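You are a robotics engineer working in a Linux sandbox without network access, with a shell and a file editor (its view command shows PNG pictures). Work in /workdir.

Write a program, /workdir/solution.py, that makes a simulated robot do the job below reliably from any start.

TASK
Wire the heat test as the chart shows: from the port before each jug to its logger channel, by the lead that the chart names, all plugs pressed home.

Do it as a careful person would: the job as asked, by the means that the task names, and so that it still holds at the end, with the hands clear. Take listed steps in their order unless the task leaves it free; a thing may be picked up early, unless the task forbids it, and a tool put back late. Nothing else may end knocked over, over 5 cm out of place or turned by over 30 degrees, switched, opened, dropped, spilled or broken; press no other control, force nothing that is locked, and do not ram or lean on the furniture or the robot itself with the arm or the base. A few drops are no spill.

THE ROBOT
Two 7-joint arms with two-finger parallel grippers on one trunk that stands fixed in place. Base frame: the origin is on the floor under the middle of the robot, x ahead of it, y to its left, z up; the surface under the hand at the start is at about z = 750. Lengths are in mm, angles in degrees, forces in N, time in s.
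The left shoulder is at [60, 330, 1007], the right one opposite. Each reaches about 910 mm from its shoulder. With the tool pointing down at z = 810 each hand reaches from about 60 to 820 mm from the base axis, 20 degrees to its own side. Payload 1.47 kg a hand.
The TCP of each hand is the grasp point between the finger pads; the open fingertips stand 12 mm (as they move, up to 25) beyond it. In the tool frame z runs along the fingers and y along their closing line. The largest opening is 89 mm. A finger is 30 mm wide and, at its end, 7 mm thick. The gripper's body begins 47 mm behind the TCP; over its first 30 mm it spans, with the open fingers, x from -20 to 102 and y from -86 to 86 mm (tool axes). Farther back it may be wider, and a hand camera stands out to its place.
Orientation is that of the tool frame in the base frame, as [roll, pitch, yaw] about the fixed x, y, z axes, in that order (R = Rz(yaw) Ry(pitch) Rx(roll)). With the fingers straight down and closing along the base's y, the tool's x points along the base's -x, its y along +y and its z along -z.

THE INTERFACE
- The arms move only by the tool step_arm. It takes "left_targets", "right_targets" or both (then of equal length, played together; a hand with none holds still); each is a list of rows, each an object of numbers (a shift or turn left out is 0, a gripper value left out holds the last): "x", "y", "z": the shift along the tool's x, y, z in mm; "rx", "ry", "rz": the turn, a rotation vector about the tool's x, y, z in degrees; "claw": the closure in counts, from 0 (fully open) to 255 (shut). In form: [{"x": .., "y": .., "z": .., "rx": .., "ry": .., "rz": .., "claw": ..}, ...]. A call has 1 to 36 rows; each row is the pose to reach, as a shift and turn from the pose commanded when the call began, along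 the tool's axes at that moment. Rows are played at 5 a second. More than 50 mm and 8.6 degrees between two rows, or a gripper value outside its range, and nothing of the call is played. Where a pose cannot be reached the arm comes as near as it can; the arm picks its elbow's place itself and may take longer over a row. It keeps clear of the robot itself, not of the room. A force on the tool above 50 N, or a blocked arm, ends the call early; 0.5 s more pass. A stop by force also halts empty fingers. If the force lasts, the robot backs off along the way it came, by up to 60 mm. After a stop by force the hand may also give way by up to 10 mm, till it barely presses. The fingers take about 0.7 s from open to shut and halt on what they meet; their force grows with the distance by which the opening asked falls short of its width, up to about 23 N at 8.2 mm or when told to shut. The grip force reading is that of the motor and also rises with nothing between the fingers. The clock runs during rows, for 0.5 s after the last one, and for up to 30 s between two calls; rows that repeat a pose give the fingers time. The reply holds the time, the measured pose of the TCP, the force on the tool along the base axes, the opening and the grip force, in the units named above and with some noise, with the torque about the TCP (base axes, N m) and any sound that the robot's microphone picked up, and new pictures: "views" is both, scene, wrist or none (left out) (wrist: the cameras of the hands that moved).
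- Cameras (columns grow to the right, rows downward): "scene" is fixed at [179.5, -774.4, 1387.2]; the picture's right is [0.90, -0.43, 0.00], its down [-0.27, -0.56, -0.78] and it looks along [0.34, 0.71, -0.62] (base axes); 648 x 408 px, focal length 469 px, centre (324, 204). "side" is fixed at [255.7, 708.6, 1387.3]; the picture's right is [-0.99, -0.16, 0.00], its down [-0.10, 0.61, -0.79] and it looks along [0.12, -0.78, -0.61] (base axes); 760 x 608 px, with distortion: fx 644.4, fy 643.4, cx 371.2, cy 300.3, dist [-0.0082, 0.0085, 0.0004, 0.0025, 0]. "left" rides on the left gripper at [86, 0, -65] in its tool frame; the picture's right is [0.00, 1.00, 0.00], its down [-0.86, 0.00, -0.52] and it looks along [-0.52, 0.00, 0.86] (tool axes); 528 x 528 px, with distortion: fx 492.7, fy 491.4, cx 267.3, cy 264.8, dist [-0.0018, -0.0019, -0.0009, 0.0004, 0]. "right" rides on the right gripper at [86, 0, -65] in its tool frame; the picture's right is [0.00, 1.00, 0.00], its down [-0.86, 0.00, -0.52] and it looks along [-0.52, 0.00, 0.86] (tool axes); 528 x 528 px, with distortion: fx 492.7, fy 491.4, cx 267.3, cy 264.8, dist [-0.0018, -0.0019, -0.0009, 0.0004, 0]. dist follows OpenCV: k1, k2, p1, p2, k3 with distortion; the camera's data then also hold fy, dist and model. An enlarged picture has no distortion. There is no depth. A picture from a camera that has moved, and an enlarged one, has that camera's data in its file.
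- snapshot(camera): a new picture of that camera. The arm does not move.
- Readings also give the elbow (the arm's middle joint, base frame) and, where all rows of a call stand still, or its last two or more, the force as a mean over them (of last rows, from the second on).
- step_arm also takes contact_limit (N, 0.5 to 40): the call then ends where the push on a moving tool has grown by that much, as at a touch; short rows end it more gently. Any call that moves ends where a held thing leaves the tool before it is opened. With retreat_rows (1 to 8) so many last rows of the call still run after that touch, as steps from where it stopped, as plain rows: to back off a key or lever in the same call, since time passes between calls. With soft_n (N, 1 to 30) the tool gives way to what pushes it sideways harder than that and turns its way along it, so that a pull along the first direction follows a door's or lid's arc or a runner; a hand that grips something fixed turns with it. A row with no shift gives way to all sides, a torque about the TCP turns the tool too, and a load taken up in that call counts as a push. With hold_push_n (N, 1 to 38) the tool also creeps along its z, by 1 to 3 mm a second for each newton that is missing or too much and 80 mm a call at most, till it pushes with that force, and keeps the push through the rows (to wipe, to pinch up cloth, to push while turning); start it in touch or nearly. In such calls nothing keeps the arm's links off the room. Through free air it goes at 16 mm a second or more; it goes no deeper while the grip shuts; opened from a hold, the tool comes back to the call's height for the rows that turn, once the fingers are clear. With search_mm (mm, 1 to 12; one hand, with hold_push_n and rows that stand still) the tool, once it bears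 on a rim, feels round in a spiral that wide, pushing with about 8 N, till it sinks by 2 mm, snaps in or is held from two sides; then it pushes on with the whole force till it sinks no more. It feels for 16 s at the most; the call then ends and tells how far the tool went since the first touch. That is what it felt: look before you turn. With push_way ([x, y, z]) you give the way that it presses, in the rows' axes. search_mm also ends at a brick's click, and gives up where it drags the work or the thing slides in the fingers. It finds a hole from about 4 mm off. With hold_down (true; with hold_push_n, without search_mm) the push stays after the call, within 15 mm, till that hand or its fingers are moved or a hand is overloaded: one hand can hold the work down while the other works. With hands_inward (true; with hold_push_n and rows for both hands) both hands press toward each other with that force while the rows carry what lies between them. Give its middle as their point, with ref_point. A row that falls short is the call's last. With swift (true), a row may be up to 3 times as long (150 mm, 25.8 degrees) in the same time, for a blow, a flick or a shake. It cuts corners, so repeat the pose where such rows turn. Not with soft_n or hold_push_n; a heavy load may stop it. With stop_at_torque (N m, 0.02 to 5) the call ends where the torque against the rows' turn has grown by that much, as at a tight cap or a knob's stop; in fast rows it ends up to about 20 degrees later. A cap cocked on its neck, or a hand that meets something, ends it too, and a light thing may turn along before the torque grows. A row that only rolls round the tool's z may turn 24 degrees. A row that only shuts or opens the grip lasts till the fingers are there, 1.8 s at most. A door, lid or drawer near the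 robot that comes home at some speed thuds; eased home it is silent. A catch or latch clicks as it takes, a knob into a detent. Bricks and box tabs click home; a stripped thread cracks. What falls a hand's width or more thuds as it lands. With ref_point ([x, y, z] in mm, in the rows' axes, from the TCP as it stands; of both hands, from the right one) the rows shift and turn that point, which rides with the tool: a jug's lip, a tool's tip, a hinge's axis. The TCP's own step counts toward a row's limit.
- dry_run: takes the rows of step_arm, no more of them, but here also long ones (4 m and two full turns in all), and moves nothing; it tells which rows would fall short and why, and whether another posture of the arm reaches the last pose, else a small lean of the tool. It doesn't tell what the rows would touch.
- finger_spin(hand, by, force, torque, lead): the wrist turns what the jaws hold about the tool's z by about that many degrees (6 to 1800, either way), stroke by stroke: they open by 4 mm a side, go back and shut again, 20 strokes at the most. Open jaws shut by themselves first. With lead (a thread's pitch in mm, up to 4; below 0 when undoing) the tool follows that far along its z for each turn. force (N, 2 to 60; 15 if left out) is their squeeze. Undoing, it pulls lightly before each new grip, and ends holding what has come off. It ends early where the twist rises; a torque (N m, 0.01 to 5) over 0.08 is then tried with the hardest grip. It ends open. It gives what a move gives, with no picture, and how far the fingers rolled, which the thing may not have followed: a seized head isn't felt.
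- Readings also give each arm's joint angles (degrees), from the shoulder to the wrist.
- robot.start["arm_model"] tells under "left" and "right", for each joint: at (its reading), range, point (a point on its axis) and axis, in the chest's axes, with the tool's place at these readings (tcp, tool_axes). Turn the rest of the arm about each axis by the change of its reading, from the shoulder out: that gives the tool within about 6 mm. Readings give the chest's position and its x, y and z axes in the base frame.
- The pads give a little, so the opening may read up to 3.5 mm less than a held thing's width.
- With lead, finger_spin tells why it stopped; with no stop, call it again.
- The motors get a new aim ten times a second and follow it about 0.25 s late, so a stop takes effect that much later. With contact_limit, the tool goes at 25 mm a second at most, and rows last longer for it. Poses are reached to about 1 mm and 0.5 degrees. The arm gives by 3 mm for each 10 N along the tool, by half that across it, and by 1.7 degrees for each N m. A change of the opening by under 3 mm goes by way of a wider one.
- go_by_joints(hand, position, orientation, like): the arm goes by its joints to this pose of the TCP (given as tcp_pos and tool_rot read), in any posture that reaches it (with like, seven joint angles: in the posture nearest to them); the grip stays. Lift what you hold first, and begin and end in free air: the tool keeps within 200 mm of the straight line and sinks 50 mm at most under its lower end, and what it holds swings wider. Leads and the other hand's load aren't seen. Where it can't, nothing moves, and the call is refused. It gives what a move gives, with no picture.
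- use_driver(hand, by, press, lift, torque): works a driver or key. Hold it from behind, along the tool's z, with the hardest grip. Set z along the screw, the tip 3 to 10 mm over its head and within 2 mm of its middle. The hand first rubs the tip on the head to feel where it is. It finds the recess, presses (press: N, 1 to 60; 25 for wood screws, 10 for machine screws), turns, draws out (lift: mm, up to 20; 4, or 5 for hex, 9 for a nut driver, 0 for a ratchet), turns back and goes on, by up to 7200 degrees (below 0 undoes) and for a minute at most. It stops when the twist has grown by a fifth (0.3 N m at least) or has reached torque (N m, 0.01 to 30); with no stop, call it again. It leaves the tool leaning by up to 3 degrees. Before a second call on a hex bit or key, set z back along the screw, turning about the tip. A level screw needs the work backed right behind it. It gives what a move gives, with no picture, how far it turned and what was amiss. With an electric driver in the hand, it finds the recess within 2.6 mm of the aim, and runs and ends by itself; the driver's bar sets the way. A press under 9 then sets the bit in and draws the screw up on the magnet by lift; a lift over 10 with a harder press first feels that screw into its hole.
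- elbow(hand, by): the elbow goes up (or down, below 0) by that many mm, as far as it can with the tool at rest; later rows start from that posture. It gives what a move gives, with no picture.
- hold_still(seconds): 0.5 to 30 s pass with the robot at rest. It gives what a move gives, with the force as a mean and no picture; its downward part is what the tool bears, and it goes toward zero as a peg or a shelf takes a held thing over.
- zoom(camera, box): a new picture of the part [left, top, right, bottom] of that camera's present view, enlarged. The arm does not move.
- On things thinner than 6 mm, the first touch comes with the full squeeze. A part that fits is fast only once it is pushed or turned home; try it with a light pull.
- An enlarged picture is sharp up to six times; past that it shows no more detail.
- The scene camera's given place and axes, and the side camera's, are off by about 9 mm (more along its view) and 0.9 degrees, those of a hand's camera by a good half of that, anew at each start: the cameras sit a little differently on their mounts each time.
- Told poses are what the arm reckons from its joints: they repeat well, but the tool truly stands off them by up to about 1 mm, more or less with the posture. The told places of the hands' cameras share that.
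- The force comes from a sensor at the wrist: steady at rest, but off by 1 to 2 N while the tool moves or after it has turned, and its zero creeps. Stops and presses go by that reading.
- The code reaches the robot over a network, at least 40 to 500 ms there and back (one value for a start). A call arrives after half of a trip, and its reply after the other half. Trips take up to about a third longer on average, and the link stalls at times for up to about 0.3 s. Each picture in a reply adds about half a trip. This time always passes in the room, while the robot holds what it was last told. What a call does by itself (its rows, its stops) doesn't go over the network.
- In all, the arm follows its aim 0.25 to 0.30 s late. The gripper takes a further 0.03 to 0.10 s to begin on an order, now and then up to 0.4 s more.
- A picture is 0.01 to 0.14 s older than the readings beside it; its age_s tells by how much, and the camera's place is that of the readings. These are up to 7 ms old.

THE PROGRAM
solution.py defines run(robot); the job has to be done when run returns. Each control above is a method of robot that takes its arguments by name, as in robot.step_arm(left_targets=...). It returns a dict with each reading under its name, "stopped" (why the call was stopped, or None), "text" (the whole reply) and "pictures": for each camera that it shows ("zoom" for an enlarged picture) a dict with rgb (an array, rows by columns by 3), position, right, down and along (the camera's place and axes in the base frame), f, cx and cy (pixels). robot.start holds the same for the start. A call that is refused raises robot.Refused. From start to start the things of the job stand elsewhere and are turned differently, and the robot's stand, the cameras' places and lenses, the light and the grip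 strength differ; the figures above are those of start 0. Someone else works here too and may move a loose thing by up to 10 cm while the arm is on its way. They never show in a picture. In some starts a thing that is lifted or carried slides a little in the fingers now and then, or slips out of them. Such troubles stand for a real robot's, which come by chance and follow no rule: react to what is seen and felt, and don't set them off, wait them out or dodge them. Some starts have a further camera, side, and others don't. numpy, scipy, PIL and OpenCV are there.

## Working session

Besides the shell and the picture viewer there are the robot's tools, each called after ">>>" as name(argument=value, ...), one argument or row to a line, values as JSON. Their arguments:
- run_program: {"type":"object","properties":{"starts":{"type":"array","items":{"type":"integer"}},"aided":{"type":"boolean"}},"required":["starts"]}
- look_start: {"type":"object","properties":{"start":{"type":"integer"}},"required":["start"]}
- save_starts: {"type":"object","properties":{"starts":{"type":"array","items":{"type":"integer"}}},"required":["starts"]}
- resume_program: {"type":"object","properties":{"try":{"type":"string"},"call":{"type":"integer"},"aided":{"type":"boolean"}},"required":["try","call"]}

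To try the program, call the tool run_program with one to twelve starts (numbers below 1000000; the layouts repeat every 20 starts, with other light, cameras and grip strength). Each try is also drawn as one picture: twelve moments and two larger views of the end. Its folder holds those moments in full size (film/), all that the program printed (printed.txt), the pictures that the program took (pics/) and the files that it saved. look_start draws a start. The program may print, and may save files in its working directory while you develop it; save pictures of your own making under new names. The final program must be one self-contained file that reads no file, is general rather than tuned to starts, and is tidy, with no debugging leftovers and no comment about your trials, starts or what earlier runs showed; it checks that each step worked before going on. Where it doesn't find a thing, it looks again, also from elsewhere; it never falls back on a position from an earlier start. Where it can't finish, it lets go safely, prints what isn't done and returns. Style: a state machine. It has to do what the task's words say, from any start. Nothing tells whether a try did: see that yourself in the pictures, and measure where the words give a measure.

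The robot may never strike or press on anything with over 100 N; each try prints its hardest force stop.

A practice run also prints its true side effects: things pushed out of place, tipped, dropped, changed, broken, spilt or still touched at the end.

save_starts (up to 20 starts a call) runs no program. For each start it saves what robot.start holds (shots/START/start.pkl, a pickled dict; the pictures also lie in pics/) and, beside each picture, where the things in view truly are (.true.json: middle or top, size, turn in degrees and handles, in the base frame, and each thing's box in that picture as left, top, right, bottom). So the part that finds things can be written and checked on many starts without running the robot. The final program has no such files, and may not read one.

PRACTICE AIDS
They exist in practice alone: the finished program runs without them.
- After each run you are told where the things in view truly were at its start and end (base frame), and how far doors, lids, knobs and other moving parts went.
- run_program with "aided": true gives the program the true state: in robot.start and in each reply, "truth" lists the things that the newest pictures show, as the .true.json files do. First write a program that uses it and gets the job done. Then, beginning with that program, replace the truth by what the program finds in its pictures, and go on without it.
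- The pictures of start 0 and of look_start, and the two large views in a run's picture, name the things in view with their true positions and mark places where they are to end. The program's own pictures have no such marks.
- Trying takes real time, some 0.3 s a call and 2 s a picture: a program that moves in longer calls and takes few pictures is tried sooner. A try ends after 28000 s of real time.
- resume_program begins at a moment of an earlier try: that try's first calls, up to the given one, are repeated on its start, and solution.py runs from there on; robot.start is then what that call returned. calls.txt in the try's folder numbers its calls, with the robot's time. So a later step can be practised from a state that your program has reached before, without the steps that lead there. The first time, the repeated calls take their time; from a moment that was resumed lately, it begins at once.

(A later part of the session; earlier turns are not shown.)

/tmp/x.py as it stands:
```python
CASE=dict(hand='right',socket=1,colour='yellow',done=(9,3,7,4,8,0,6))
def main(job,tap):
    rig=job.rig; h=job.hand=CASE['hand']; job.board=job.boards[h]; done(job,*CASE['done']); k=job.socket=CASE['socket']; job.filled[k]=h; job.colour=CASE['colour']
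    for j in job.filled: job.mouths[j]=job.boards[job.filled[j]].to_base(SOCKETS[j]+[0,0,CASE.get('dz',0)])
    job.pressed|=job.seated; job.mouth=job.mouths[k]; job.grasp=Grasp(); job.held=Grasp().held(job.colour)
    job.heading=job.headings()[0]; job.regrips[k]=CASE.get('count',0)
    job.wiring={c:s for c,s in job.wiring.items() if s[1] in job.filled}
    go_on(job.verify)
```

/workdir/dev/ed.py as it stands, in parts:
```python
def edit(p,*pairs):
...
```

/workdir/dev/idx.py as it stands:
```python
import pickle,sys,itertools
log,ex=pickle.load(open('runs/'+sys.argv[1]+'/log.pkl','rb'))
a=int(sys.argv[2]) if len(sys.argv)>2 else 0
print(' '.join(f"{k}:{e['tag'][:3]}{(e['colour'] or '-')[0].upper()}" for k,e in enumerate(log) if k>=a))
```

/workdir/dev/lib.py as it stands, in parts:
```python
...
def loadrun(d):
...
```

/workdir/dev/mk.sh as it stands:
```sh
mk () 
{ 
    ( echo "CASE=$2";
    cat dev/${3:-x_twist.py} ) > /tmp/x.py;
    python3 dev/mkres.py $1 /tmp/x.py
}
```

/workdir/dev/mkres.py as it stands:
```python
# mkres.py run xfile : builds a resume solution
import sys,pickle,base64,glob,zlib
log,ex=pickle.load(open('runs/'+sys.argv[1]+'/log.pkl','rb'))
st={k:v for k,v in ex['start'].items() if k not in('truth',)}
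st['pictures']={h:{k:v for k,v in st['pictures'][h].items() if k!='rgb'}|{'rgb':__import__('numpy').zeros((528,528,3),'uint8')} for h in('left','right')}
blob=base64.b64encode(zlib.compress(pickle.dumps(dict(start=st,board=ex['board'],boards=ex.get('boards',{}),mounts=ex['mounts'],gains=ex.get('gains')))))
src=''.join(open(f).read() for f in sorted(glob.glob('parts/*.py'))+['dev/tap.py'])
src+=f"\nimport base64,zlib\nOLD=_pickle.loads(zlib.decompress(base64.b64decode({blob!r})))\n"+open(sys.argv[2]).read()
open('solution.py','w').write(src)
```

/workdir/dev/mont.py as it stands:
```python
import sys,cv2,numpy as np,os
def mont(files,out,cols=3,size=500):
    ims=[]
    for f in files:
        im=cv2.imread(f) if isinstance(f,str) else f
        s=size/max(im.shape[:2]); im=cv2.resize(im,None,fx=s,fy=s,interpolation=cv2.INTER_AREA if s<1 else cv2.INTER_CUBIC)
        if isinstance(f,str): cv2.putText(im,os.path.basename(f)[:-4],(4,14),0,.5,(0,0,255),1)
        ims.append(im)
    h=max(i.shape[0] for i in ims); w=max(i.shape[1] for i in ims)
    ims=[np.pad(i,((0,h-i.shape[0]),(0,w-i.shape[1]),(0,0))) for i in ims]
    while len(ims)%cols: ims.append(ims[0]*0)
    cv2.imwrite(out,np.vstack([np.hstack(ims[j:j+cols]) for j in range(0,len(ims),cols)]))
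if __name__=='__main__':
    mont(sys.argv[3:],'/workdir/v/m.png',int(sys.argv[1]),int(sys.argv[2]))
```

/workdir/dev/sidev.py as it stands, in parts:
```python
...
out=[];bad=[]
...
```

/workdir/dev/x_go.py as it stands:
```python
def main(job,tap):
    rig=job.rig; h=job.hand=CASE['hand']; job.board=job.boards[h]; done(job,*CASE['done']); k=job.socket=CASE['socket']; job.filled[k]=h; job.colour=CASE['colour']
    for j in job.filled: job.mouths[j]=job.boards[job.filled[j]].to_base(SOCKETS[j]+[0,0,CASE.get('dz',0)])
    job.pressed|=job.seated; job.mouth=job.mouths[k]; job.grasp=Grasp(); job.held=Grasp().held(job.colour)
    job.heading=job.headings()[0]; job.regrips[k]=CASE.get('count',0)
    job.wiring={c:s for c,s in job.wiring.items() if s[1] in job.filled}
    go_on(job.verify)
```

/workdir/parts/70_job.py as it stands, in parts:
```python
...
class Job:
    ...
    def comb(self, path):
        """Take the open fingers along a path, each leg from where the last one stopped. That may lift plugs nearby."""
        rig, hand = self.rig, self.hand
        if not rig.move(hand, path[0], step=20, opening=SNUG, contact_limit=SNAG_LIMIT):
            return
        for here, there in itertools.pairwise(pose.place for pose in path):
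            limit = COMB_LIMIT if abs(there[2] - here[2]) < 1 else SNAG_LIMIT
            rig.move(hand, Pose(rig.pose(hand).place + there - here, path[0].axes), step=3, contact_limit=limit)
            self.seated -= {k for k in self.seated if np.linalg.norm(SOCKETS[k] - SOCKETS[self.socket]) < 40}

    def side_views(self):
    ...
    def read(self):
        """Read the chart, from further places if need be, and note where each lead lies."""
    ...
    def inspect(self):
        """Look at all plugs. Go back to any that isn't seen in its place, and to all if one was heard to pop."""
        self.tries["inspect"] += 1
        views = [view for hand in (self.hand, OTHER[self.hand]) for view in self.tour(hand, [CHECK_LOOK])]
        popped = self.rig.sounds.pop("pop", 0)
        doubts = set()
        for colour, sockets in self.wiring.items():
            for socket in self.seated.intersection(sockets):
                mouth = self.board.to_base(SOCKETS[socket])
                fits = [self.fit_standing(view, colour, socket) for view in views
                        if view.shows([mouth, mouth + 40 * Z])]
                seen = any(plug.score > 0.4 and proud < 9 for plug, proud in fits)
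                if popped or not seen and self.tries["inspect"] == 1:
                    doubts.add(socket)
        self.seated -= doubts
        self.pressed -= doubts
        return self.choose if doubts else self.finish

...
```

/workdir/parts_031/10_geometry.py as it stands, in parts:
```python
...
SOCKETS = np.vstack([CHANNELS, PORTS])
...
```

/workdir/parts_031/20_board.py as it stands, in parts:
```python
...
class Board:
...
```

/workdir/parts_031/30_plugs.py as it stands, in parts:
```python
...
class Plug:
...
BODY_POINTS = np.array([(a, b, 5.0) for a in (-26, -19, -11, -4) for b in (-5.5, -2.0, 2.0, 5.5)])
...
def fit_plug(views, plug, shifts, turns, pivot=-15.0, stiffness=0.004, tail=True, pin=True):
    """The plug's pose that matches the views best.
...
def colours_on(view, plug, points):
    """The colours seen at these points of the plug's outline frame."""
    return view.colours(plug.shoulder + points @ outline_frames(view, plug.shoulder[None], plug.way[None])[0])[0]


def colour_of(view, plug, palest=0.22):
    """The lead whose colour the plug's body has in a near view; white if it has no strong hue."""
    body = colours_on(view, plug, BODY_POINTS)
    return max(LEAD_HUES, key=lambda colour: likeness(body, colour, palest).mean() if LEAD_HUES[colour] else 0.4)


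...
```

```bash
cd /workdir && cat > dev/np.sh <<'EOF'
#!/bin/bash
awk '/^== /{p=0} /^== press/{p=1} !p' runs/$1/trace.txt | sed -E "s/ e \[[^]]*\]//; s/ q \[[^]]*\]//; s/'contact_limit': /c/; s/stopped in row [0-9]+ \((left|right) hand\): //; s/'(right|left)_targets': //; s/the force on the tool changed by as much as was asked.*/TOUCH/; s/step_arm //" | grep -v "every row is in reach\|snapshot" | cut -c1-${2:-170}
EOF
chmod +x dev/np.sh; dev/np.sh 038_start91 260 | grep -n -i -B12 -A6 "above\|50 N\|limit\|blocked" | head -70
```

```text
120-220 right {12} t 1146.4 [570.0, -5.1, 876.9] [-179.9, 44.5, -147.6] F [-0.2, 0.3, 0.3] w 18.5 
121-== verify yellow right 1 
122-     fit yellow [-0.9 45.6 58.4] head -90 tilt 0.1 s 1.09 moved [-0.9  0.6  0.4] 
123-== regrip yellow right 1 
124-222 right {4, c12.0} t 1153.9 [570.2, -5.2, 1030.1] [-179.8, 44.4, -147.5] F [0.4, 0.1, -0.1] w 18.5 
125-225 right {10, c12.0} t 1159.1 [615.6, 49.9, 963.7] [-179.7, 1.4, -90.0] F [0.1, 0.3, -0.1] w 18.5 
126-226 right {22, c12.0} t 1164.3 [615.8, 49.2, 897.1] [179.9, 1.0, -90.0] F [-0.5, 0.1, 0.1] w 18.5 
127-227 right {22, c12.0} t 1169.5 [617.0, 51.6, 835.9] [-179.6, 1.2, -89.4] F [3.6, 0.9, 5.1] w 19.1 
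128-228 right {11, c20.0} t 1172.5 [615.5, 24.4, 834.1] [179.9, 1.6, -89.5] F [2.5, 5.1, 2.6] w 19.1 
129-229 right {4, c12.0} t 1174.0 [616.3, 20.8, 840.5] [179.8, 0.5, -90.2] F [3.7, 1.8, -0.8] w 19.1 
130-230 right {2, c12.0} t 1175.2 [616.3, 17.5, 843.0] [-179.9, 0.7, -89.9] F [3.6, 1.7, 0.5] w 19.1 
131-== seize yellow right 1 
132:231 right {1} t 1176.5 [617.4, 16.9, 844.6] [-179.1, 0.8, -90.0] F [-0.8, 3.0, 7.5] w 15.5 ['stops so far: 1, the hardest at 50 N', 'the force on the tool passed its limit at 50 N (the readings are from after the stop); the commanded pose is now the measured o
133-== release yellow right 1 
134:249 right {1} t 1204.8 [616.9, 16.6, 833.7] [-178.4, 1.6, -90.0] F [0.5, 0.0, 0.6] w 21.2 ['stops so far: 1, the hardest at 50 N']
135:250 right {4} t 1206.4 [610.8, -13.5, 864.1] [178.8, 0.2, -89.7] F [0.5, 3.5, -0.6] w 19.9 ['stops so far: 1, the hardest at 50 N']
136-== revisit yellow right 1 
137:251 right {5, c12.0} t 1210.3 [608.6, -8.1, 923.0] [178.4, 0.5, -89.3] F [1.4, 3.2, -4.2] w 19.9 ['stops so far: 1, the hardest at 50 N', "TOUCH
138:252 right {1, c12.0} t 1212.3 [614.1, 1.1, 898.7] [178.5, 0.4, -89.4] F [-0.2, -0.2, -0.1] w 20.4 ['stops so far: 1, the hardest at 50 N']
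139:254 right {2, c12.0} t 1214.2 [613.9, 4.2, 896.4] [-179.9, 0.2, -89.4] F [-0.8, 0.1, -0.4] w 88.8 ['stops so far: 1, the hardest at 50 N']
140:255 right {4, c12.0} t 1220.4 [613.9, 4.8, 1029.5] [-179.9, 0.2, -89.4] F [0.2, -0.3, 0.5] w 88.8 ['stops so far: 1, the hardest at 50 N']
141:256 go_by_joints right {} t 1222.8 [407.6, -147.6, 1168.4] [-179.9, -0.9, -139.7] F [0.2, -0.1, 0.3] w 88.8 ['stops so far: 1, the hardest at 50 N']
142:258 right {12} t 1226.3 [571.1, -4.8, 876.6] [179.7, 44.5, -148.1] F [0.6, -0.2, 0.5] w 18.9 ['stops so far: 1, the hardest at 50 N']
143-== verify yellow right 1 
144-     fit yellow [-1.1 46.  54.6] head -90 tilt 0.1 s 1.11 moved [-1.1  1.  -3.4] 
145-== withdraw yellow right 1 
146:260 right {4, c12.0} t 1233.7 [570.2, -4.1, 1031.1] [179.8, 44.5, -148.0] F [0.0, 0.3, -0.1] w 18.9 ['stops so far: 1, the hardest at 50 N']
147:262 right {7} t 1236.2 [407.0, -147.7, 1167.7] [-179.7, -0.7, -139.7] F [0.4, -0.1, -0.1] w 88.8 ['stops so far: 1, the hardest at 50 N']
148-== choose yellow right 1 
149-== revisit orange right 0 
150:263 go_by_joints right {} t 1239.3 [364.5, -649.7, 1052.9] [179.8, -21.1, -119.9] F [-0.3, 0.2, 0.0] w 88.8 ['stops so far: 1, the hardest at 50 N']
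151:264 go_by_joints left {} t 1242.2 [409.2, 107.7, 1168.5] [180.0, -1.0, 140.1] F [0.2, 0.4, 0.6] w 88.8 ['stops so far: 1, the hardest at 50 N']
152:266 left {11} t 1246.3 [573.1, 82.9, 877.4] [-179.8, 44.9, 148.2] F [0.0, 0.5, 0.4] w 18.5 ['stops so far: 1, the hardest at 50 N']
153-== verify orange left 0 
154-     fit orange [-0.2 73.9 55.9] head 90 tilt 0.6 s 1.11 moved [-0.2 -1.1 -2.1] 
155-== withdraw orange left 0 
156:268 left {4, c12.0} t 1253.6 [573.0, 82.1, 1030.3] [-179.8, 44.9, 148.2] F [-0.1, -0.2, 0.0] w 18.5 ['stops so far: 1, the hardest at 50 N']
157:270 left {7} t 1256.0 [407.8, 105.1, 1168.8] [179.6, -1.1, 140.4] F [0.5, -0.2, 0.1] w 88.8 ['stops so far: 1, the hardest at 50 N']
158-== choose orange left 0 
159-== inspect orange left 0 
160:271 go_by_joints left {} t 1258.1 [406.6, 190.6, 1034.0] [-179.8, 18.7, 160.1] F [0.2, -0.3, 0.1] w 88.8 ['stops so far: 1, the hardest at 50 N']
161:273 left {2} t 1259.5 [406.5, 190.1, 1032.9] [179.8, 19.1, 160.0] F [0.3, 0.0, -0.1] w 88.8 ['stops so far: 1, the hardest at 50 N']
162:275 go_by_joints left {} t 1262.3 [363.7, 650.9, 1052.6] [-179.9, -20.9, 120.2] F [0.4, -0.1, 0.3] w 88.8 ['stops so far: 1, the hardest at 50 N']
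163:276 go_by_joints right {} t 1264.6 [406.4, -230.7, 1033.9] [-179.8, 18.7, -159.6] F [0.0, 0.4, 0.0] w 88.8 ['stops so far: 1, the hardest at 50 N']
164:278 right {2} t 1266.8 [405.6, -231.6, 1032.7] [-180.0, 18.8, -159.7] F [0.1, -0.2, -0.1] w 88.8 ['stops so far: 1, the hardest at 50 N']
165-     fit yellow [ 0.9 46.3 55.5] head 90 tilt 0.2 s 1.03 moved [ 0.9  1.3 -2.5] 
166-     fit yellow [ 0.3 44.5 51.9] head 90 tilt 0.1 s 1.03 moved [ 0.4 -0.4 -6.1] 
167-     fit yellow [-25.9 276.1  38.8] head 90 tilt 0.1 s 1.17 moved [ 0.  -0.8 -3.1] 
168-     fit white [  1.4 -43.2  54.8] head 90 tilt 0.2 s 0.94 moved [ 1.4  1.8 -3.2] 
169-     fit white [  0.3 -45.6  58.7] head -90 tilt 0.0 s 0.91 moved [ 0.3 -0.6  0.7] 
170-     fit white [-26.5 166.6  40.3] head 90 tilt 0.1 s 0.76 moved [-0.4 -0.3 -1.5] 
171-     fit orange [ -27.4 -165.1   38.9] head 90 tilt 0.1 s 1.14 moved [ 0.6 -0.1 -3.1] 
172-     fit orange [ 1.3 76.2 57.3] head 90 tilt 0.2 s 0.9 moved [-0.5 -0.6 -0.6] 
173-     fit orange [ 2.4 76.4 55.4] head -90 tilt 0.3 s 0.9 moved [ 0.6 -0.5 -2.4] 
174-     fit purple [ -28.  -275.4   40.1] head 90 tilt 0.0 s 1.07 moved [ 0.  -0.4 -1.9] 
175-     fit purple [  1.2 -14.2  50.8] head 90 tilt 0.1 s 0.83 moved [-0.5 -1.  -7. ] 
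176-     fit purple [  2.4 -14.   54.1] head -90 tilt 0.2 s 1.1 moved [ 0.7 -0.9 -3.7] 
177-== finish orange right 0 
178:280 go_by_joints right {} t 1271.1 [364.0, -651.3, 1052.0] [179.9, -21.2, -120.0] F [-0.4, -0.2, -0.1] w 88.8 ['stops so far: 1, the hardest at 50 N']
```

```bash
cd /workdir && for r in 031_start91 031_start65 031_start93 027_start113; do echo $r; python3 dev/idx.py $r 10 | tr '\n' ' ' | cut -c1-1500; echo; done; cat dev/show.py
```

```text
031_start91
10:finP 11:cloP 12:aimP 13:aliP 14:aliP 15:aliP 16:verP 17:finP 18:cloP 19:aimP 20:aliP 21:aliP 22:verP 23:finW 24:cloW 25:aimW 26:aliW 27:aliW 28:verW 29:finW 30:cloW 31:aimW 32:aliW 33:aliW 34:verW 35:finO 36:cloO 37:aimO 38:aliO 39:aliO 40:aliO 41:verO 42:finO 43:cloO 44:aimO 45:aliO 46:aliO 47:verO 48:finY 49:cloY 50:aimY 51:aliY 52:aliY 53:verY 54:finY 55:cloY 56:aimY 57:aliY 58:aliY 59:verY 60:verY 61:verY 62:aliY 63:aliY 64:verY 65:verY 66:verY 67:finY 68:cloY 69:aimY 70:aliY 71:aliY 72:aliY 73:verY 74:verY 75:verY 76:finY 77:cloY 78:aimY 79:aliY 80:aliY 81:verY 82:verY 83:verY 84:insY 85:insY 

031_start65
10:finP 11:cloP 12:aimP 13:aliP 14:aliP 15:verP 16:finP 17:cloP 18:aimP 19:aliP 20:aliP 21:verP 22:finW 23:cloW 24:aimW 25:aliW 26:aliW 27:verW 28:finW 29:cloW 30:aimW 31:aliW 32:aliW 33:verW 34:finO 35:cloO 36:aimO 37:aliO 38:aliO 39:verO 40:finO 41:cloO 42:aimO 43:aliO 44:aliO 45:verO 46:finY 47:cloY 48:aimY 49:aliY 50:aliY 51:verY 52:finY 53:cloY 54:aimY 55:aliY 56:aliY 57:aliY 58:aliY 59:verY 60:verY 61:verY 62:aliY 63:aliY 64:aliY 65:aliY 66:aliY 67:verY 68:verY 69:verY 70:aliY 71:aliY 72:aliY 73:aliY 74:verY 75:verY 76:verY 77:aliY 78:aliY 79:aliY 80:aliY 81:finY 82:cloY 83:aimY 84:aliY 85:aliY 86:aliY 87:aliY 88:verY 89:verY 90:verY 91:insY 92:insY 

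031_start93
10:finP 11:cloP 12:aimP 13:aliP 14:aliP 15:aliP 16:verP 17:finP 18:cloP 19:aimP 20:finP 21:cloP 22:aimP 23:aliP 24:aliP 25:verP 26:finW 27:cloW 28:aimW 29:aliW 30:aliW 31:verW 32:finW 33:cloW 34:aimW 35:aliW 36:aliW 37:verW 38:verW 39:verW 40:aliW 41:aliW 42:verW 43:finO 44:cloO 45:aimO 46:aliO 47:aliO 48:aliO 49:verO 50:finO 51:cloO 52:aimO 53:aliO 54:aliO 55:verO 56:finY 57:cloY 58:aimY 59:aliY 60:aliY 61:verY 62:finY 63:cloY 64:aimY 65:aliY 66:aliY 67:aliY 68:verY 69:insY 70:insY 

027_start113
10:finP 11:cloP 12:aimP 13:aliP 14:aliP 15:verP 16:finP 17:cloP 18:aimP 19:finP 20:cloP 21:aimP 22:aliP 23:aliP 24:verP 25:finW 26:cloW 27:aimW 28:aliW 29:aliW 30:verW 31:finW 32:cloW 33:aimW 34:aliW 35:aliW 36:verW 37:verW 38:verW 39:verW 40:verW 41:verW 42:verW 43:verW 44:verW 45:finO 46:cloO 47:aimO 48:aliO 49:aliO 50:verO 51:finO 52:cloO 53:aimO 54:aliO 55:aliO 56:verO 57:finY 58:cloY 59:aimY 60:aliY 61:aliY 62:verY 63:finY 64:cloY 65:aimY 66:aliY 67:aliY 68:verY 69:insY 70:insY 

exec(open('/workdir/dev/lib.py').read())
# show.py cols size run:idx,idx run:idx ...
ims=[]
for a in sys.argv[3:]:
    d,I=a.split(':'); log,ex=loadrun('runs/'+d)
    for i in I.split(','):
        E=[(int(i),log[int(i)])] if i.lstrip('-').isdigit() else [(k,e) for k,e in enumerate(log) if e['tag']==i]
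        for k,e in E:
            im=list(e['pictures'].values())[0]['rgb'][:,:,::-1].astype(np.uint8).copy(); cv2.putText(im,f"{d[4:]} {k} {e['tag']} {e.get('colour')}",(4,18),0,.6,(0,0,255),2); ims.append(im)
mont(ims,'v/m.png',int(sys.argv[1]),int(sys.argv[2]))
```

```bash
cd /workdir && python3 dev/show.py 4 440 "031_start91:47,57,58,59" "031_start65:45,57,58,59" "031_start93:35,36,37,42"
```

```text
(no output)
```

View /workdir/v/m.png

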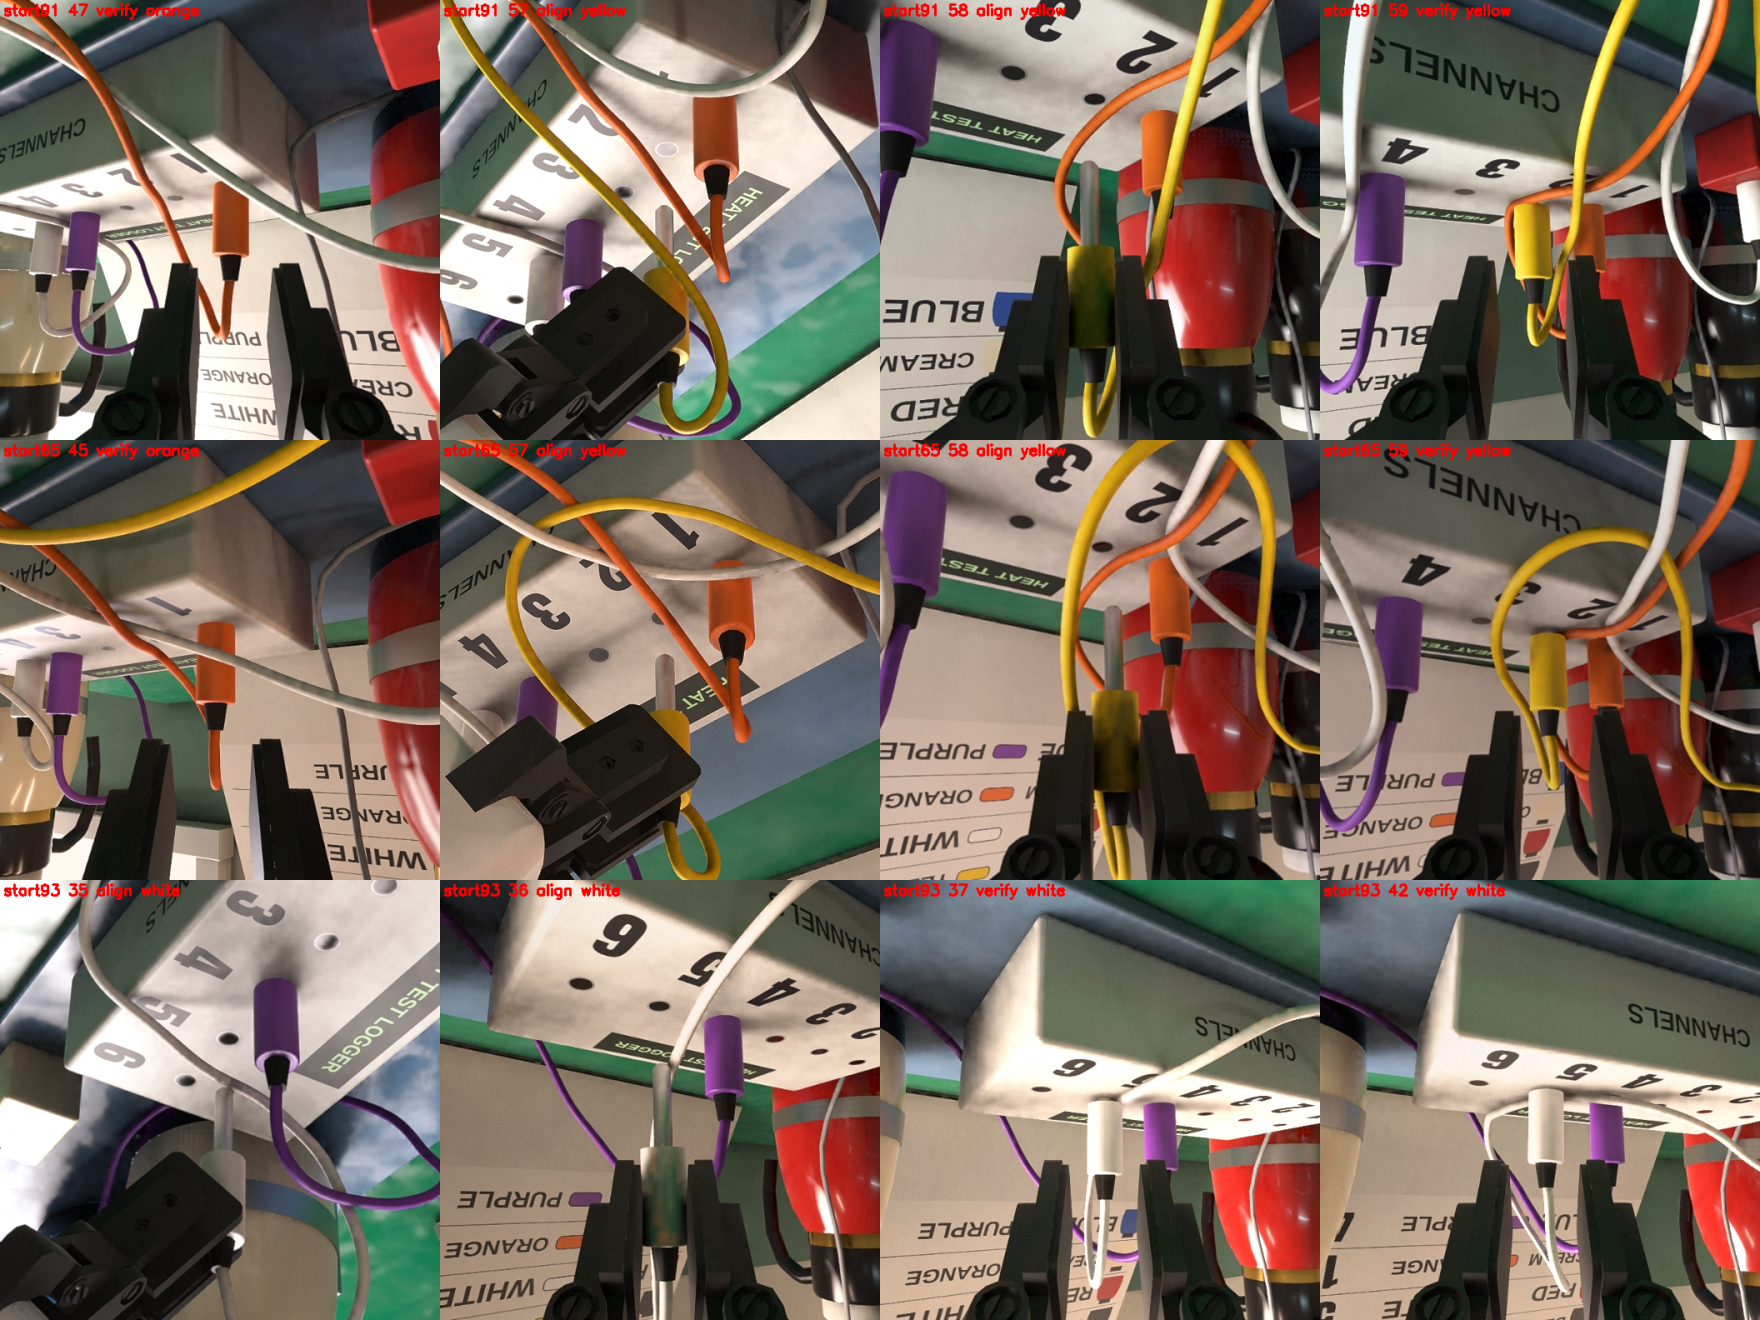

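```bash
cd /workdir && cat > /tmp/e.py <<'EOF'
exec(open('dev/ed.py').read())
edit('parts/70_job.py',
('''            self.seated -= {k for k in self.seated if np.linalg.norm(SOCKETS[k] - SOCKETS[self.socket]) < 40}
''','''            self.doubt({k for k in self.seated if np.linalg.norm(SOCKETS[k] - SOCKETS[self.socket]) < 40})

    def doubt(self, sockets):
        """Have the plugs in these sockets pressed and checked again."""
        self.seated -= sockets
        self.pressed -= sockets
'''),
('''        self.seated -= doubts
        self.pressed -= doubts
''','''        self.doubt(doubts)
'''))
EOF
python3 /tmp/e.py; . dev/mk.sh; mk 031_start65 "dict(hand='right',socket=1,colour='yellow',done=(9,3,7,4,8,0,6))" x_go.py
```

```text
(no output)
```

>>> resume_program(
  try="031_start65",
  call=387,
)

```text
start 65: the program ran to its end; ended at 969 s after 96 calls; force stops 0; side effects: none; picture: runs/039_start65/film.png
truly, at the start (base frame, mm): yellow lead middle [322.0, 109.0, 753.0]; yellow plug middle [381.0, 387.0, 757.0], turned -11.0 degrees; yellow plug middle [259.0, -169.0, 757.0], turned 172.0 degrees; white lead middle [285.0, -11.0, 753.0]; white plug middle [271.0, 272.0, 757.0], turned 3.0 degrees; white plug middle [291.0, -293.0, 757.0], turned 175.0 degrees; orange lead middle [336.0, 7.0, 753.0]; orange plug middle [324.0, 289.0, 757.0], turned 5.0 degrees; orange plug middle [331.0, -278.0, 757.0], turned 180.0 degrees; purple lead middle [384.0, -15.0, 753.0]; purple plug middle [375.0, 270.0, 757.0], turned 2.0 degrees; purple plug middle [388.0, -300.0, 757.0], turned -179.0 degrees
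truly, at the end (base frame, mm): yellow lead middle [451.0, 98.0, 838.0]; yellow plug middle [439.0, 255.0, 793.0], turned -79.0 degrees; yellow plug middle [467.0, 25.0, 809.0], turned -147.0 degrees; white lead middle [417.0, 0.0, 804.0]; white plug middle [439.0, 145.0, 793.0], turned -22.0 degrees; white plug middle [467.0, -65.0, 809.0], turned -156.0 degrees; orange lead middle [425.0, -35.0, 810.0]; orange plug middle [467.0, 55.0, 809.0], turned -5.0 degrees; orange plug middle [439.0, -185.0, 793.0], turned 151.0 degrees; purple lead middle [508.0, -146.0, 818.0]; purple plug middle [467.0, -35.0, 809.0], turned -17.0 degrees; purple plug middle [439.0, -295.0, 793.0], turned 178.0 degrees
verify regrip seize press release verify regrip seize press release revisit verify withdraw choose revisit verify regrip seize press release verify withdraw choose inspect finish | t 969.3 calls 95 pics 7 {'snap': 1} 3.1/0.99 3.2/0.90 0.6/0.91 1.0/0.83 0.0/1.14
```

```bash
cd /workdir && . dev/mk.sh; mk 031_start93 "dict(hand='right',socket=4,colour='white',done=(9,3,7))" x_go.py
```

```text
(no output)
```

>>> resume_program(
  try="031_start93",
  call=238,
)

```text
start 93: the program ran to its end; ended at 704 s after 105 calls; force stops 0; side effects: none; picture: runs/040_start93/film.png
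truly, at the start (base frame, mm): yellow lead middle [346.0, 74.0, 753.0]; yellow plug middle [346.0, 359.0, 757.0], turned 0.0 degrees; yellow plug middle [342.0, -211.0, 757.0], turned 179.0 degrees; white lead middle [387.0, 11.0, 753.0]; white plug middle [381.0, 296.0, 757.0], turned 1.0 degrees; white plug middle [388.0, -274.0, 757.0], turned -180.0 degrees; orange lead middle [422.0, 73.0, 753.0]; orange plug middle [416.0, 358.0, 757.0], turned 1.0 degrees; orange plug middle [424.0, -212.0, 757.0], turned -180.0 degrees; purple lead middle [475.0, 48.0, 753.0]; purple plug middle [481.0, 333.0, 757.0], turned -1.0 degrees; purple plug middle [465.0, -237.0, 757.0], turned 178.0 degrees
truly, at the end (base frame, mm): yellow lead middle [346.0, 74.0, 753.0]; yellow plug middle [346.0, 359.0, 757.0], turned 0.0 degrees; yellow plug middle [342.0, -211.0, 757.0], turned 179.0 degrees; white lead middle [546.0, 56.0, 823.0]; white plug middle [539.0, 195.0, 793.0], turned -24.0 degrees; white plug middle [567.0, -15.0, 809.0], turned 159.0 degrees; orange lead middle [422.0, 73.0, 753.0]; orange plug middle [416.0, 358.0, 757.0], turned 1.0 degrees; orange plug middle [424.0, -212.0, 758.0], turned 180.0 degrees; purple lead middle [606.0, -103.0, 815.0]; purple plug middle [567.0, 15.0, 809.0], turned -42.0 degrees; purple plug middle [539.0, -245.0, 793.0], turned 149.0 degrees; brass guide bush middle [640.0, 710.0, 763.0], turned -90.0 degrees; grey spacer middle [620.0, 840.0, 772.0], turned -90.0 degrees; brass guide bush middle [700.0, 710.0, 763.0], turned -90.0 degrees
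verify regrip seize press release verify regrip seize press release revisit verify withdraw choose revisit verify regrip seize press release verify withdraw choose inspect finish | t 704.0 calls 104 pics 7 {'snap': 1} 3.8/1.09 2.0/0.95 0.5/0.97 -1.1/1.13 -0.9/1.12
```

```bash
cd /workdir && python3 dev/idx.py 031_start68 30 | tr '\n' ' '; echo; grep -n "==\|fit" runs/031_start68/trace.txt | awk '/== find orange/{p=1} p' | head -110 | cut -c1-130
```

```text
30:aimW 31:aliW 32:aliW 33:verW 34:finO 35:cloO 36:aimO 37:finO 38:cloO 39:finO 40:cloO 41:finO 42:finO 43:finO 44:finO 45:cloO 46:aimO 47:aliO 48:aliO 49:verO 50:finO 51:finO 52:finO 53:cloO 54:finO 55:finO 56:finO 57:cloO 58:finO 59:finO 60:finO 61:cloO 62:finO 63:finO 64:finO 65:cloO 66:finO 67:finO 68:finO 69:finO 70:finO 71:finO 72:finO 73:cloO 74:finY 75:cloY 76:aimY 77:aliY 78:aliY 79:verY 80:finY 81:cloY 82:aimY 83:aliY 84:aliY 85:verY 86:finO 87:finO 88:finO 89:finO 90:finO 91:finO 92:cloO 93:finO 94:finO 95:finO 96:finO 97:finO 98:finO 99:finO 100:cloO 101:finO 102:finO 103:finO 104:finO 105:finO 106:finO 107:finO 108:cloO 109:finO 110:finO 111:finO 112:cloO 113:aimO 114:finO 115:finO 116:finO 117:cloO 118:finO 119:finO 120:finO 121:finO 122:finO 123:finO 124:finO 125:cloO 126:aimO 127:finO 128:finO 129:finO 130:cloO 131:aimO 132:finO 133:finO 134:finO 135:cloO 136:aimO 137:finO 138:finO 139:finO 140:cloO 141:aimO 142:finO 143:finO 144:finO 145:cloO 146:aimO 147:finO 148:finO 149:finO 150:cloO 151:finO 152:finO 153:finO 154:cloO 155:aimO 156:finO 157:finO 158:finO 159:cloO 160:finO 161:finO 162:finO 163:finO 164:finO 165:finO 166:finO 167:finO 168:cloO 169:finO 170:finO 171:finO 172:finO 173:finO 174:finO 175:finO 176:finO 177:cloO 178:finO 179:finO 180:finO 181:finO 182:finO 183:finO 184:finO 185:finO 186:cloO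 187:finO 188:finO 189:finO 190:finO 191:finO 192:finO 193:finO 194:finO 195:cloO 196:aimO 197:finO 198:finO 199:finO 200:finO 201:finO 202:finO 203:finO 204:finO 205:cloO 206:aimO 207:aliO 208:aliO 209:verO 210:insO 211:insO 
362:== find orange right None 
367:     fit yellow [-152.  -194.3    7.3] head -104 tilt 88.3 s 0.98 moved [ 0.7  0.5 -0.2] 
368:     fit yellow [-151.3 -193.3    6.6] head -104 tilt 91.1 s 0.88 moved [  5.9 -11.2  -0.9] 
369:     fit orange [-133.1 -216.6    6.8] head -88 tilt 87.5 s 1.17 moved [-1.   0.4 -0.7] 
370:     fit orange [-134.7 -187.3    8.5] head 93 tilt 92.1 s 0.76 moved [-0.8 -0.3  1. ] 
371:== close_in orange right 8 
375:     fit orange [-132.9 -217.5    7.9] head -88 tilt 89.1 s 1.12 moved [ 0.2 -0.8  1. ] 
376:== plan orange right 8 
382:== aim orange right 8 Grasp(along=-15, lean=25, facing=-1, roll=0, spare=6)
384:     fit orange [-133.2 -214.8    8.1] head -87 tilt 91.1 s 1.08 moved [-0.3  2.7  0.6] 
385:== pinch orange right 8 
390:== lift orange right 8 
392:== lay_down orange right 8 
397:== choose orange right 8 
398:== find orange right None 
404:     fit yellow [-157.  -197.7    6.9] head -95 tilt 86.4 s 0.93 moved [ 1.1  1.3 -0.6] 
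405:     fit orange [-149.1 -270.6    7.4] head -96 tilt 88.4 s 0.94 moved [ 0.9  0.4 -0.1] 
406:== close_in orange right 8 
410:     fit orange [-148.9 -271.3    8. ] head -96 tilt 89.4 s 0.93 moved [ 0.2 -0.7  0.6] 
411:== choose orange right 8 
412:== find orange right None 
418:     fit yellow [-157.  -197.7    6.7] head -95 tilt 87.3 s 0.95 moved [-1.   1.3 -0.8] 
419:     fit yellow [-156.8 -196.8    5.4] head -94 tilt 86.5 s 0.93 moved [-0.7 -9.8 -2.1] 
420:     fit yellow [-157.  -197.5    6.3] head -95 tilt 86.9 s 0.95 moved [10.2 -3.4 -1.2] 
421:     fit yellow [-153.5 -168.5    8.9] head 82 tilt 94.0 s 0.78 moved [-0.2  0.7  1.4] 
422:     fit orange [-149.1 -270.6    7. ] head -96 tilt 88.7 s 0.93 moved [-1.   0.4 -0.5] 
423:     fit orange [-149.1 -270.4    7.2] head -96 tilt 87.2 s 0.93 moved [ 5.6 -9.6 -0.3] 
424:     fit orange [-147.6 -200.9    7.3] head 84 tilt 88.6 s 0.72 moved [-2.2  2.3 -0.2] 
425:== close_in orange right 8 
429:     fit orange [-147.3 -199.1    1.1] head 84 tilt 88.1 s 0.67 moved [ 0.3  1.8 -6.2] 
430:     fit orange [-147.3 -199.3    1.2] head 84 tilt 87.6 s 0.66 moved [ 0.3  1.6 -6.1] 
431:     fit orange [-147.3 -199.1    0.9] head 84 tilt 87.3 s 0.66 moved [0.7 5.5 3.2] 
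432:     fit orange [-147.2 -199.1    1. ] head 84 tilt 87.6 s 0.66 moved [ 1.6 14.5  8.2] 
433:     fit orange [-150.9 -197.4    7.3] head 93 tilt 102.7 s 0.67 moved [-3.   6.8 -9.7] 
434:== choose orange right 8 
435:== find orange right None 
441:     fit yellow [-156.8 -197.8    6.8] head -95 tilt 87.3 s 0.97 moved [-0.7 -0.8 -0.7] 
442:     fit yellow [-156.8 -197.7    6.5] head -95 tilt 87.0 s 0.97 moved [10.3 -5.6 -1. ] 
443:     fit yellow [-153.4 -168.3    9. ] head 83 tilt 94.7 s 0.75 moved [9.7 3.6 1.5] 
444:     fit yellow [-149.  -270.4    7. ] head -96 tilt 87.8 s 0.82 moved [-5.   0.6 -0.5] 
445:     fit orange [-149.  -270.5    7.1] head -96 tilt 88.2 s 0.94 moved [-1.  -1.5 -0.4] 
446:     fit orange [-149.1 -270.4    6.3] head -96 tilt 86.9 s 0.94 moved [  5.6 -11.6  -1.2] 
450:     fit orange [-149.3 -270.6    6.2] head -96 tilt 85.1 s 1.18 moved [ 1.3  0.2 -1.3] 
451:     fit orange [-146.7 -262.4    7.5] head -88 tilt 89.4 s 0.73 moved [ 1.3 -3.4  0. ] 
452:     fit orange [-146.4 -241.     7.8] head 84 tilt 91.9 s 0.78 moved [-1.1 -1.8  0.3] 
456:     fit yellow [-156.4 -198.4    6.5] head -96 tilt 84.2 s 0.99 moved [-0.4  0.6 -1. ] 
457:     fit yellow [-156.5 -197.8    6.5] head -96 tilt 88.0 s 0.97 moved [ -0.5 -10.8  -1. ] 
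458:     fit orange [-148.9 -270.3    7. ] head -96 tilt 88.5 s 0.99 moved [-0.9  0.7 -0.5] 
459:     fit orange [-149.  -270.3    7.1] head -96 tilt 89.0 s 0.99 moved [10.2 -4.2 -0.4] 
465:     fit yellow [-186.1  367.1    7.7] head 89 tilt 89.3 s 1.16 moved [-0.1  0.1  0.2] 
466:     fit yellow [-186.4  337.1    7.7] head -89 tilt 89.4 s 0.95 moved [1.6 0.1 0.2] 
467:     fit yellow [-184.4  356.9    7. ] head 82 tilt 89.5 s 0.74 moved [-1.1  2.2 -0.5] 
468:     fit yellow [-186.1  367.1    7.3] head 89 tilt 89.5 s 1.16 moved [10.9  5.  -0.2] 
469:     fit orange [-156.5  302.1    6.8] head 91 tilt 87.4 s 1.18 moved [-0.6  1.1 -0.7] 
470:     fit orange [-156.6  272.2    7.7] head -92 tilt 90.3 s 0.95 moved [1.4 1.2 0.2] 
471:     fit orange [-156.   301.     8.3] head 88 tilt 95.1 s 0.95 moved [-0.7 12.2  0.8] 
472:     fit orange [-156.5  302.2    6.7] head 91 tilt 87.8 s 1.18 moved [12.6  2.1 -0.8] 
473:== close_in orange left 0 
477:     fit orange [-156.4  302.4    7.2] head 91 tilt 91.5 s 1.11 moved [0.1 0.3 0.4] 
478:== plan orange left 0 
483:== aim orange left 0 
485:     fit orange [-156.   303.6    6.6] head 90 tilt 89.0 s 1.14 moved [ 0.4  1.2 -0.9] 
486:== pinch orange left 0 
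491:== lift orange left 0 
493:== carry orange left 0 
496:== align orange left 0 
502:     fit orange [  0.6  74.7 106.8] head 154 tilt 1.0 s 0.9 moved [ 1.  -0.8 -2. ] 
504:== enter orange left 0 
507:== press orange left 0 
517:== release orange left 0 
520:== verify orange left 0 
522:     fit orange [ 1.6 74.8 53.4] head 90 tilt 1.1 s 1.05 moved [ 1.6 -0.3 -4.4] 
523:== withdraw orange left 0 
527:== choose orange left 0 
528:== find orange left None 
534:     fit yellow [-144.8 -201.8    6.7] head -100 tilt 87.4 s 0.96 moved [ 1.8  1.  -0.8] 
535:     fit yellow [-139.4 -172.8    8.6] head 84 tilt 92.5 s 0.79 moved [9.2 0.4 1.1] 
536:     fit orange [-145.  -272.1    7. ] head -100 tilt 87.6 s 0.93 moved [ 1.6 -1.4 -0.5] 
540:     fit orange [-145.1 -271.9    6.1] head -100 tilt 85.0 s 0.93 moved [ 1.5  0.9 -1.4] 
544:     fit yellow [-144.4 -201.6    6.7] head -100 tilt 88.2 s 0.96 moved [ 0.3 -0.9 -0.8] 
545:     fit yellow [-119.    22.9    7.5] head 89 tilt 89.6 s 0.82 moved [-5.7  4.2  0. ] 
546:     fit yellow [-119.5   29.1    7.1] head 89 tilt 89.5 s 0.76 moved [-4.1 -3.7 -0.4] 
547:     fit yellow [-117.    -4.5    7.5] head -84 tilt 90.0 s 0.76 moved [-1.6 -1.7  0. ] 
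548:     fit yellow [-118.9    3.3    5.7] head -97 tilt 86.4 s 0.83 moved [ 3.7 -5.9 -1.8] 
549:     fit orange [-144.6 -271.7    6.8] head -100 tilt 88.0 s 0.94 moved [ 0.1 -1.  -0.7] 
550:     fit orange [-125.    10.     6.8] head 68 tilt 89.1 s 0.72 moved [-0.2 -0.1 -0.7] 
551:     fit orange [-132.5  -22.2    6.9] head -105 tilt 88.3 s 0.7 moved [ 0.7 -2.1 -0.6] 
552:== close_in orange right 8 
557:     fit orange [-125.7    6.6   10.3] head 69 tilt 88.9 s 0.63 moved [-0.6 -3.4  3.4] 
558:     fit orange [-119.9   -1.8   20.4] head 70 tilt 95.1 s 0.64 moved [  5.2 -11.8  13.6] 
559:     fit orange [-126.1    6.3   10.8] head 69 tilt 87.7 s 0.63 moved [ 0.3 -0.3 13.6] 
560:     fit orange [-125.5  -10.6   25.9] head 65 tilt 49.7 s 0.55 moved [ 4.3 -8.8 33.7] 
561:     fit orange [-126.1    6.3   10.9] head 69 tilt 88.2 s 0.63 moved [ 0.2 -0.6 -5.6] 
562:     fit orange [-132.6  -25.3    9.3] head -102 tilt 95.1 s 0.6 moved [ 4.  -4.  -1.6] 
563:== choose orange right 8 
564:== find orange right None 
570:     fit yellow [-144.6 -201.7    6.9] head -100 tilt 87.9 s 1.0 moved [ 0.1 -0.9 -0.6] 
571:     fit yellow [-139.3 -172.6    7.7] head 85 tilt 91.1 s 0.78 moved [2.7 0.4 0.2] 
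572:     fit yellow [-145.7 -201.4    6.8] head -104 tilt 88.0 s 0.82 moved [ 9.9 -5.9 -0.7] 
573:     fit yellow [-141.1 -193.5    7.8] head -91 tilt 90.2 s 0.71 moved [-1.1 -4.5  0.3] 
574:     fit orange [-144.7 -271.9    6.9] head -100 tilt 88.1 s 1.17 moved [-0.1  0.9 -0.6] 
575:     fit orange [-144.6 -270.9    4. ] head -99 tilt 87.6 s 1.11 moved [-2.5 -9.9 -3.5] 
576:     fit orange [-134.9 -174.     8.7] head 79 tilt 90.8 s 0.77 moved [0.5 3.2 1.2] 
577:     fit orange [-143.  -202.4    6.4] head -107 tilt 86.5 s 0.85 moved [-4.3  2.3 -1.1] 
578:     fit orange [-144.8 -272.     6.9] head -100 tilt 88.4 s 1.17 moved [12.7 -1.  -0.6] 
582:     fit yellow [-145.1 -272.3    6.3] head -100 tilt 85.4 s 0.83 moved [-5.1  0.7 -1.2] 
583:     fit orange [-145.2 -272.4    6.7] head -100 tilt 86.4 s 0.92 moved [ 1.5  0.4 -0.8] 
587:     fit yellow [-144.6 -201.4    7. ] head -100 tilt 88.1 s 0.99 moved [ 0.  -0.6 -0.5] 
588:     fit yellow [-139.5 -172.7    8.5] head 85 tilt 91.9 s 0.81 moved [ 2.5 -1.7  1. ] 
589:     fit yellow [-113.7   25.8    7.8] head 72 tilt 88.9 s 0.78 moved [-2.8 -4.3  0.3] 
```

```bash
cd /workdir && python3 dev/show.py 4 440 "031_start68:37,38,42,205,206,207,208,113" && cat > /tmp/t.py <<'EOF'
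exec(open('dev/lib.py').read())
log,ex=loadrun('runs/031_start68'); B=Board(*ex['board'])
p=Plug(*log[38]['plug'])
for i in (37,38,42,43):
    v=log[i]['view']; q=fit_plug([v],p,np.diag([2,2,.5]),[3*Z]); b=colours_on(v,q,BODY_POINTS)
    print(i,round(q.score,2),colour_of(v,q)); print(cv2.cvtColor(b.astype(np.float32).reshape(-1,1,3),cv2.COLOR_RGB2HSV).reshape(4,4,3).mean(0)*[1,100,1])
EOF
python3 /tmp/t.py
```

```text
37 0.94 white
[[ 58.6  16.3 254.5]
 [ 61.4  14.2 254. ]
 [ 44.1  32.  254.9]
 [ 23.6  75.3 226.4]]
38 0.99 white
[[ 44.6  29.  254.8]
 [ 59.6  13.1 254.3]
 [ 48.1  25.7 253.2]
 [ 27.   55.7 254.5]]
42 1.16 orange
[[ 46.9  26.3 254.7]
 [ 47.4  25.  253.9]
 [ 32.1  39.7 254.5]
 [ 22.5  79.3 207.4]]
43 0.99 orange
[[ 56.   22.7 254.4]
 [ 56.4  20.9 254.2]
 [ 35.6  36.8 255. ]
 [ 23.   78.5 211.1]]
```

View /workdir/v/m.png

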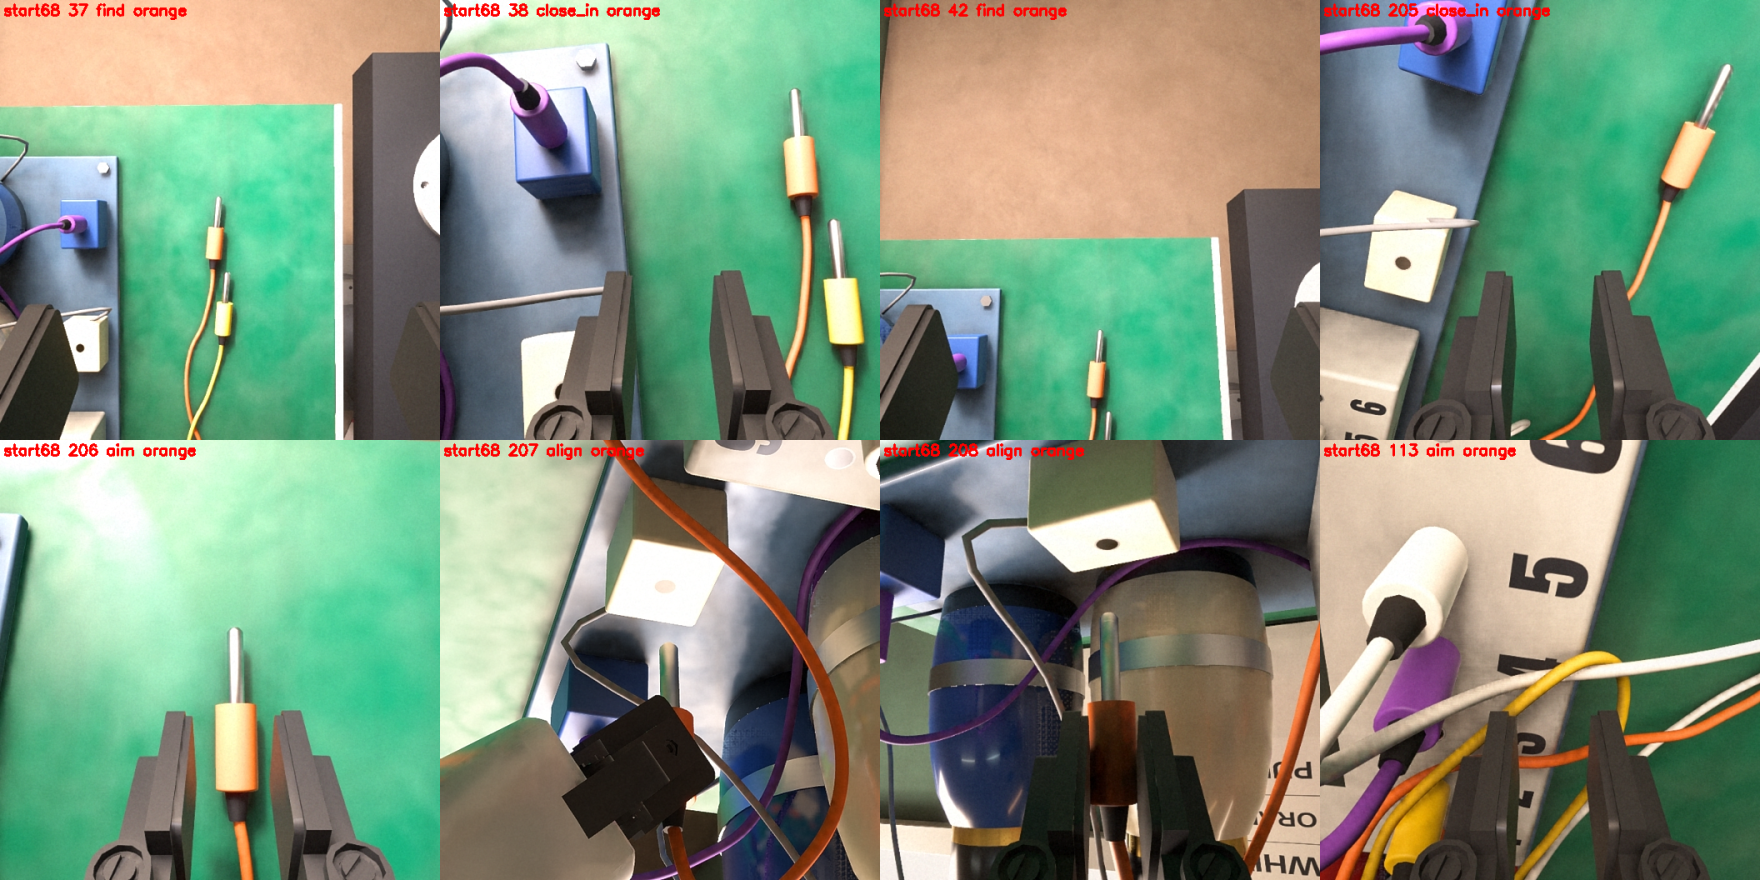

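```bash
cd /workdir && ls runs | wc -l; ls runs/*/log.pkl | wc -l; cat > dev/colstat.py <<'EOF'
exec(open('/workdir/dev/lib.py').read())
d=sys.argv[1]
log,ex=loadrun(d); out=[]
G=np.array([(a,b,5.0) for a in (-26,-19,-11,-4) for b in (-5.5,-2,2,5.5)])
for i,e in enumerate(log):
    if e['tag']=='aim' and e.get('plug') and log[i-1]['tag']=='close_in' and 'view' in e:
        p=Plug(*e['plug']); ok=i+1<len(log) and log[i+1]['tag']=='align'
        out.append((d,i-1,'close',p.colour,ok,p.score,colours_on(log[i-1]['view'],p,G)))
        q=fit_plug([e['view']],p,np.diag([2.5,2.5,.5]),[3*Z],stiffness=.001,tail=False)
        out.append((d,i,'aim',p.colour,ok,q.score,colours_on(e['view'],q,G)))
    elif e['tag']=='close_in' and e.get('plug') and (i+1==len(log) or log[i+1]['tag']!='aim') and 'view' in e:
        p=Plug(*e['plug']); q=fit_plug([log[i-1]['view'],e['view']],p,np.diag([2.5,2.5,3]),[4*Z])
        out.append((d,i,'rej',p.colour,False,q.score,colours_on(e['view'],q,G)))
pickle.dump(out,open('/tmp/col/'+os.path.basename(d)+'.pkl','wb'))
EOF
mkdir -p /tmp/col; ls -d runs/0{19,2[0-7],31}_* | wc -l; time (ls -d runs/0{2[0-7],31}_* | xargs -P2 -n1 timeout 100 python3 dev/colstat.py 2>&1 | tail -3); ls /tmp/col | wc -l
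```

```text
120
118
63
60
real	1m39.337s
user	2m32.631s
sys	0m41.838s
```

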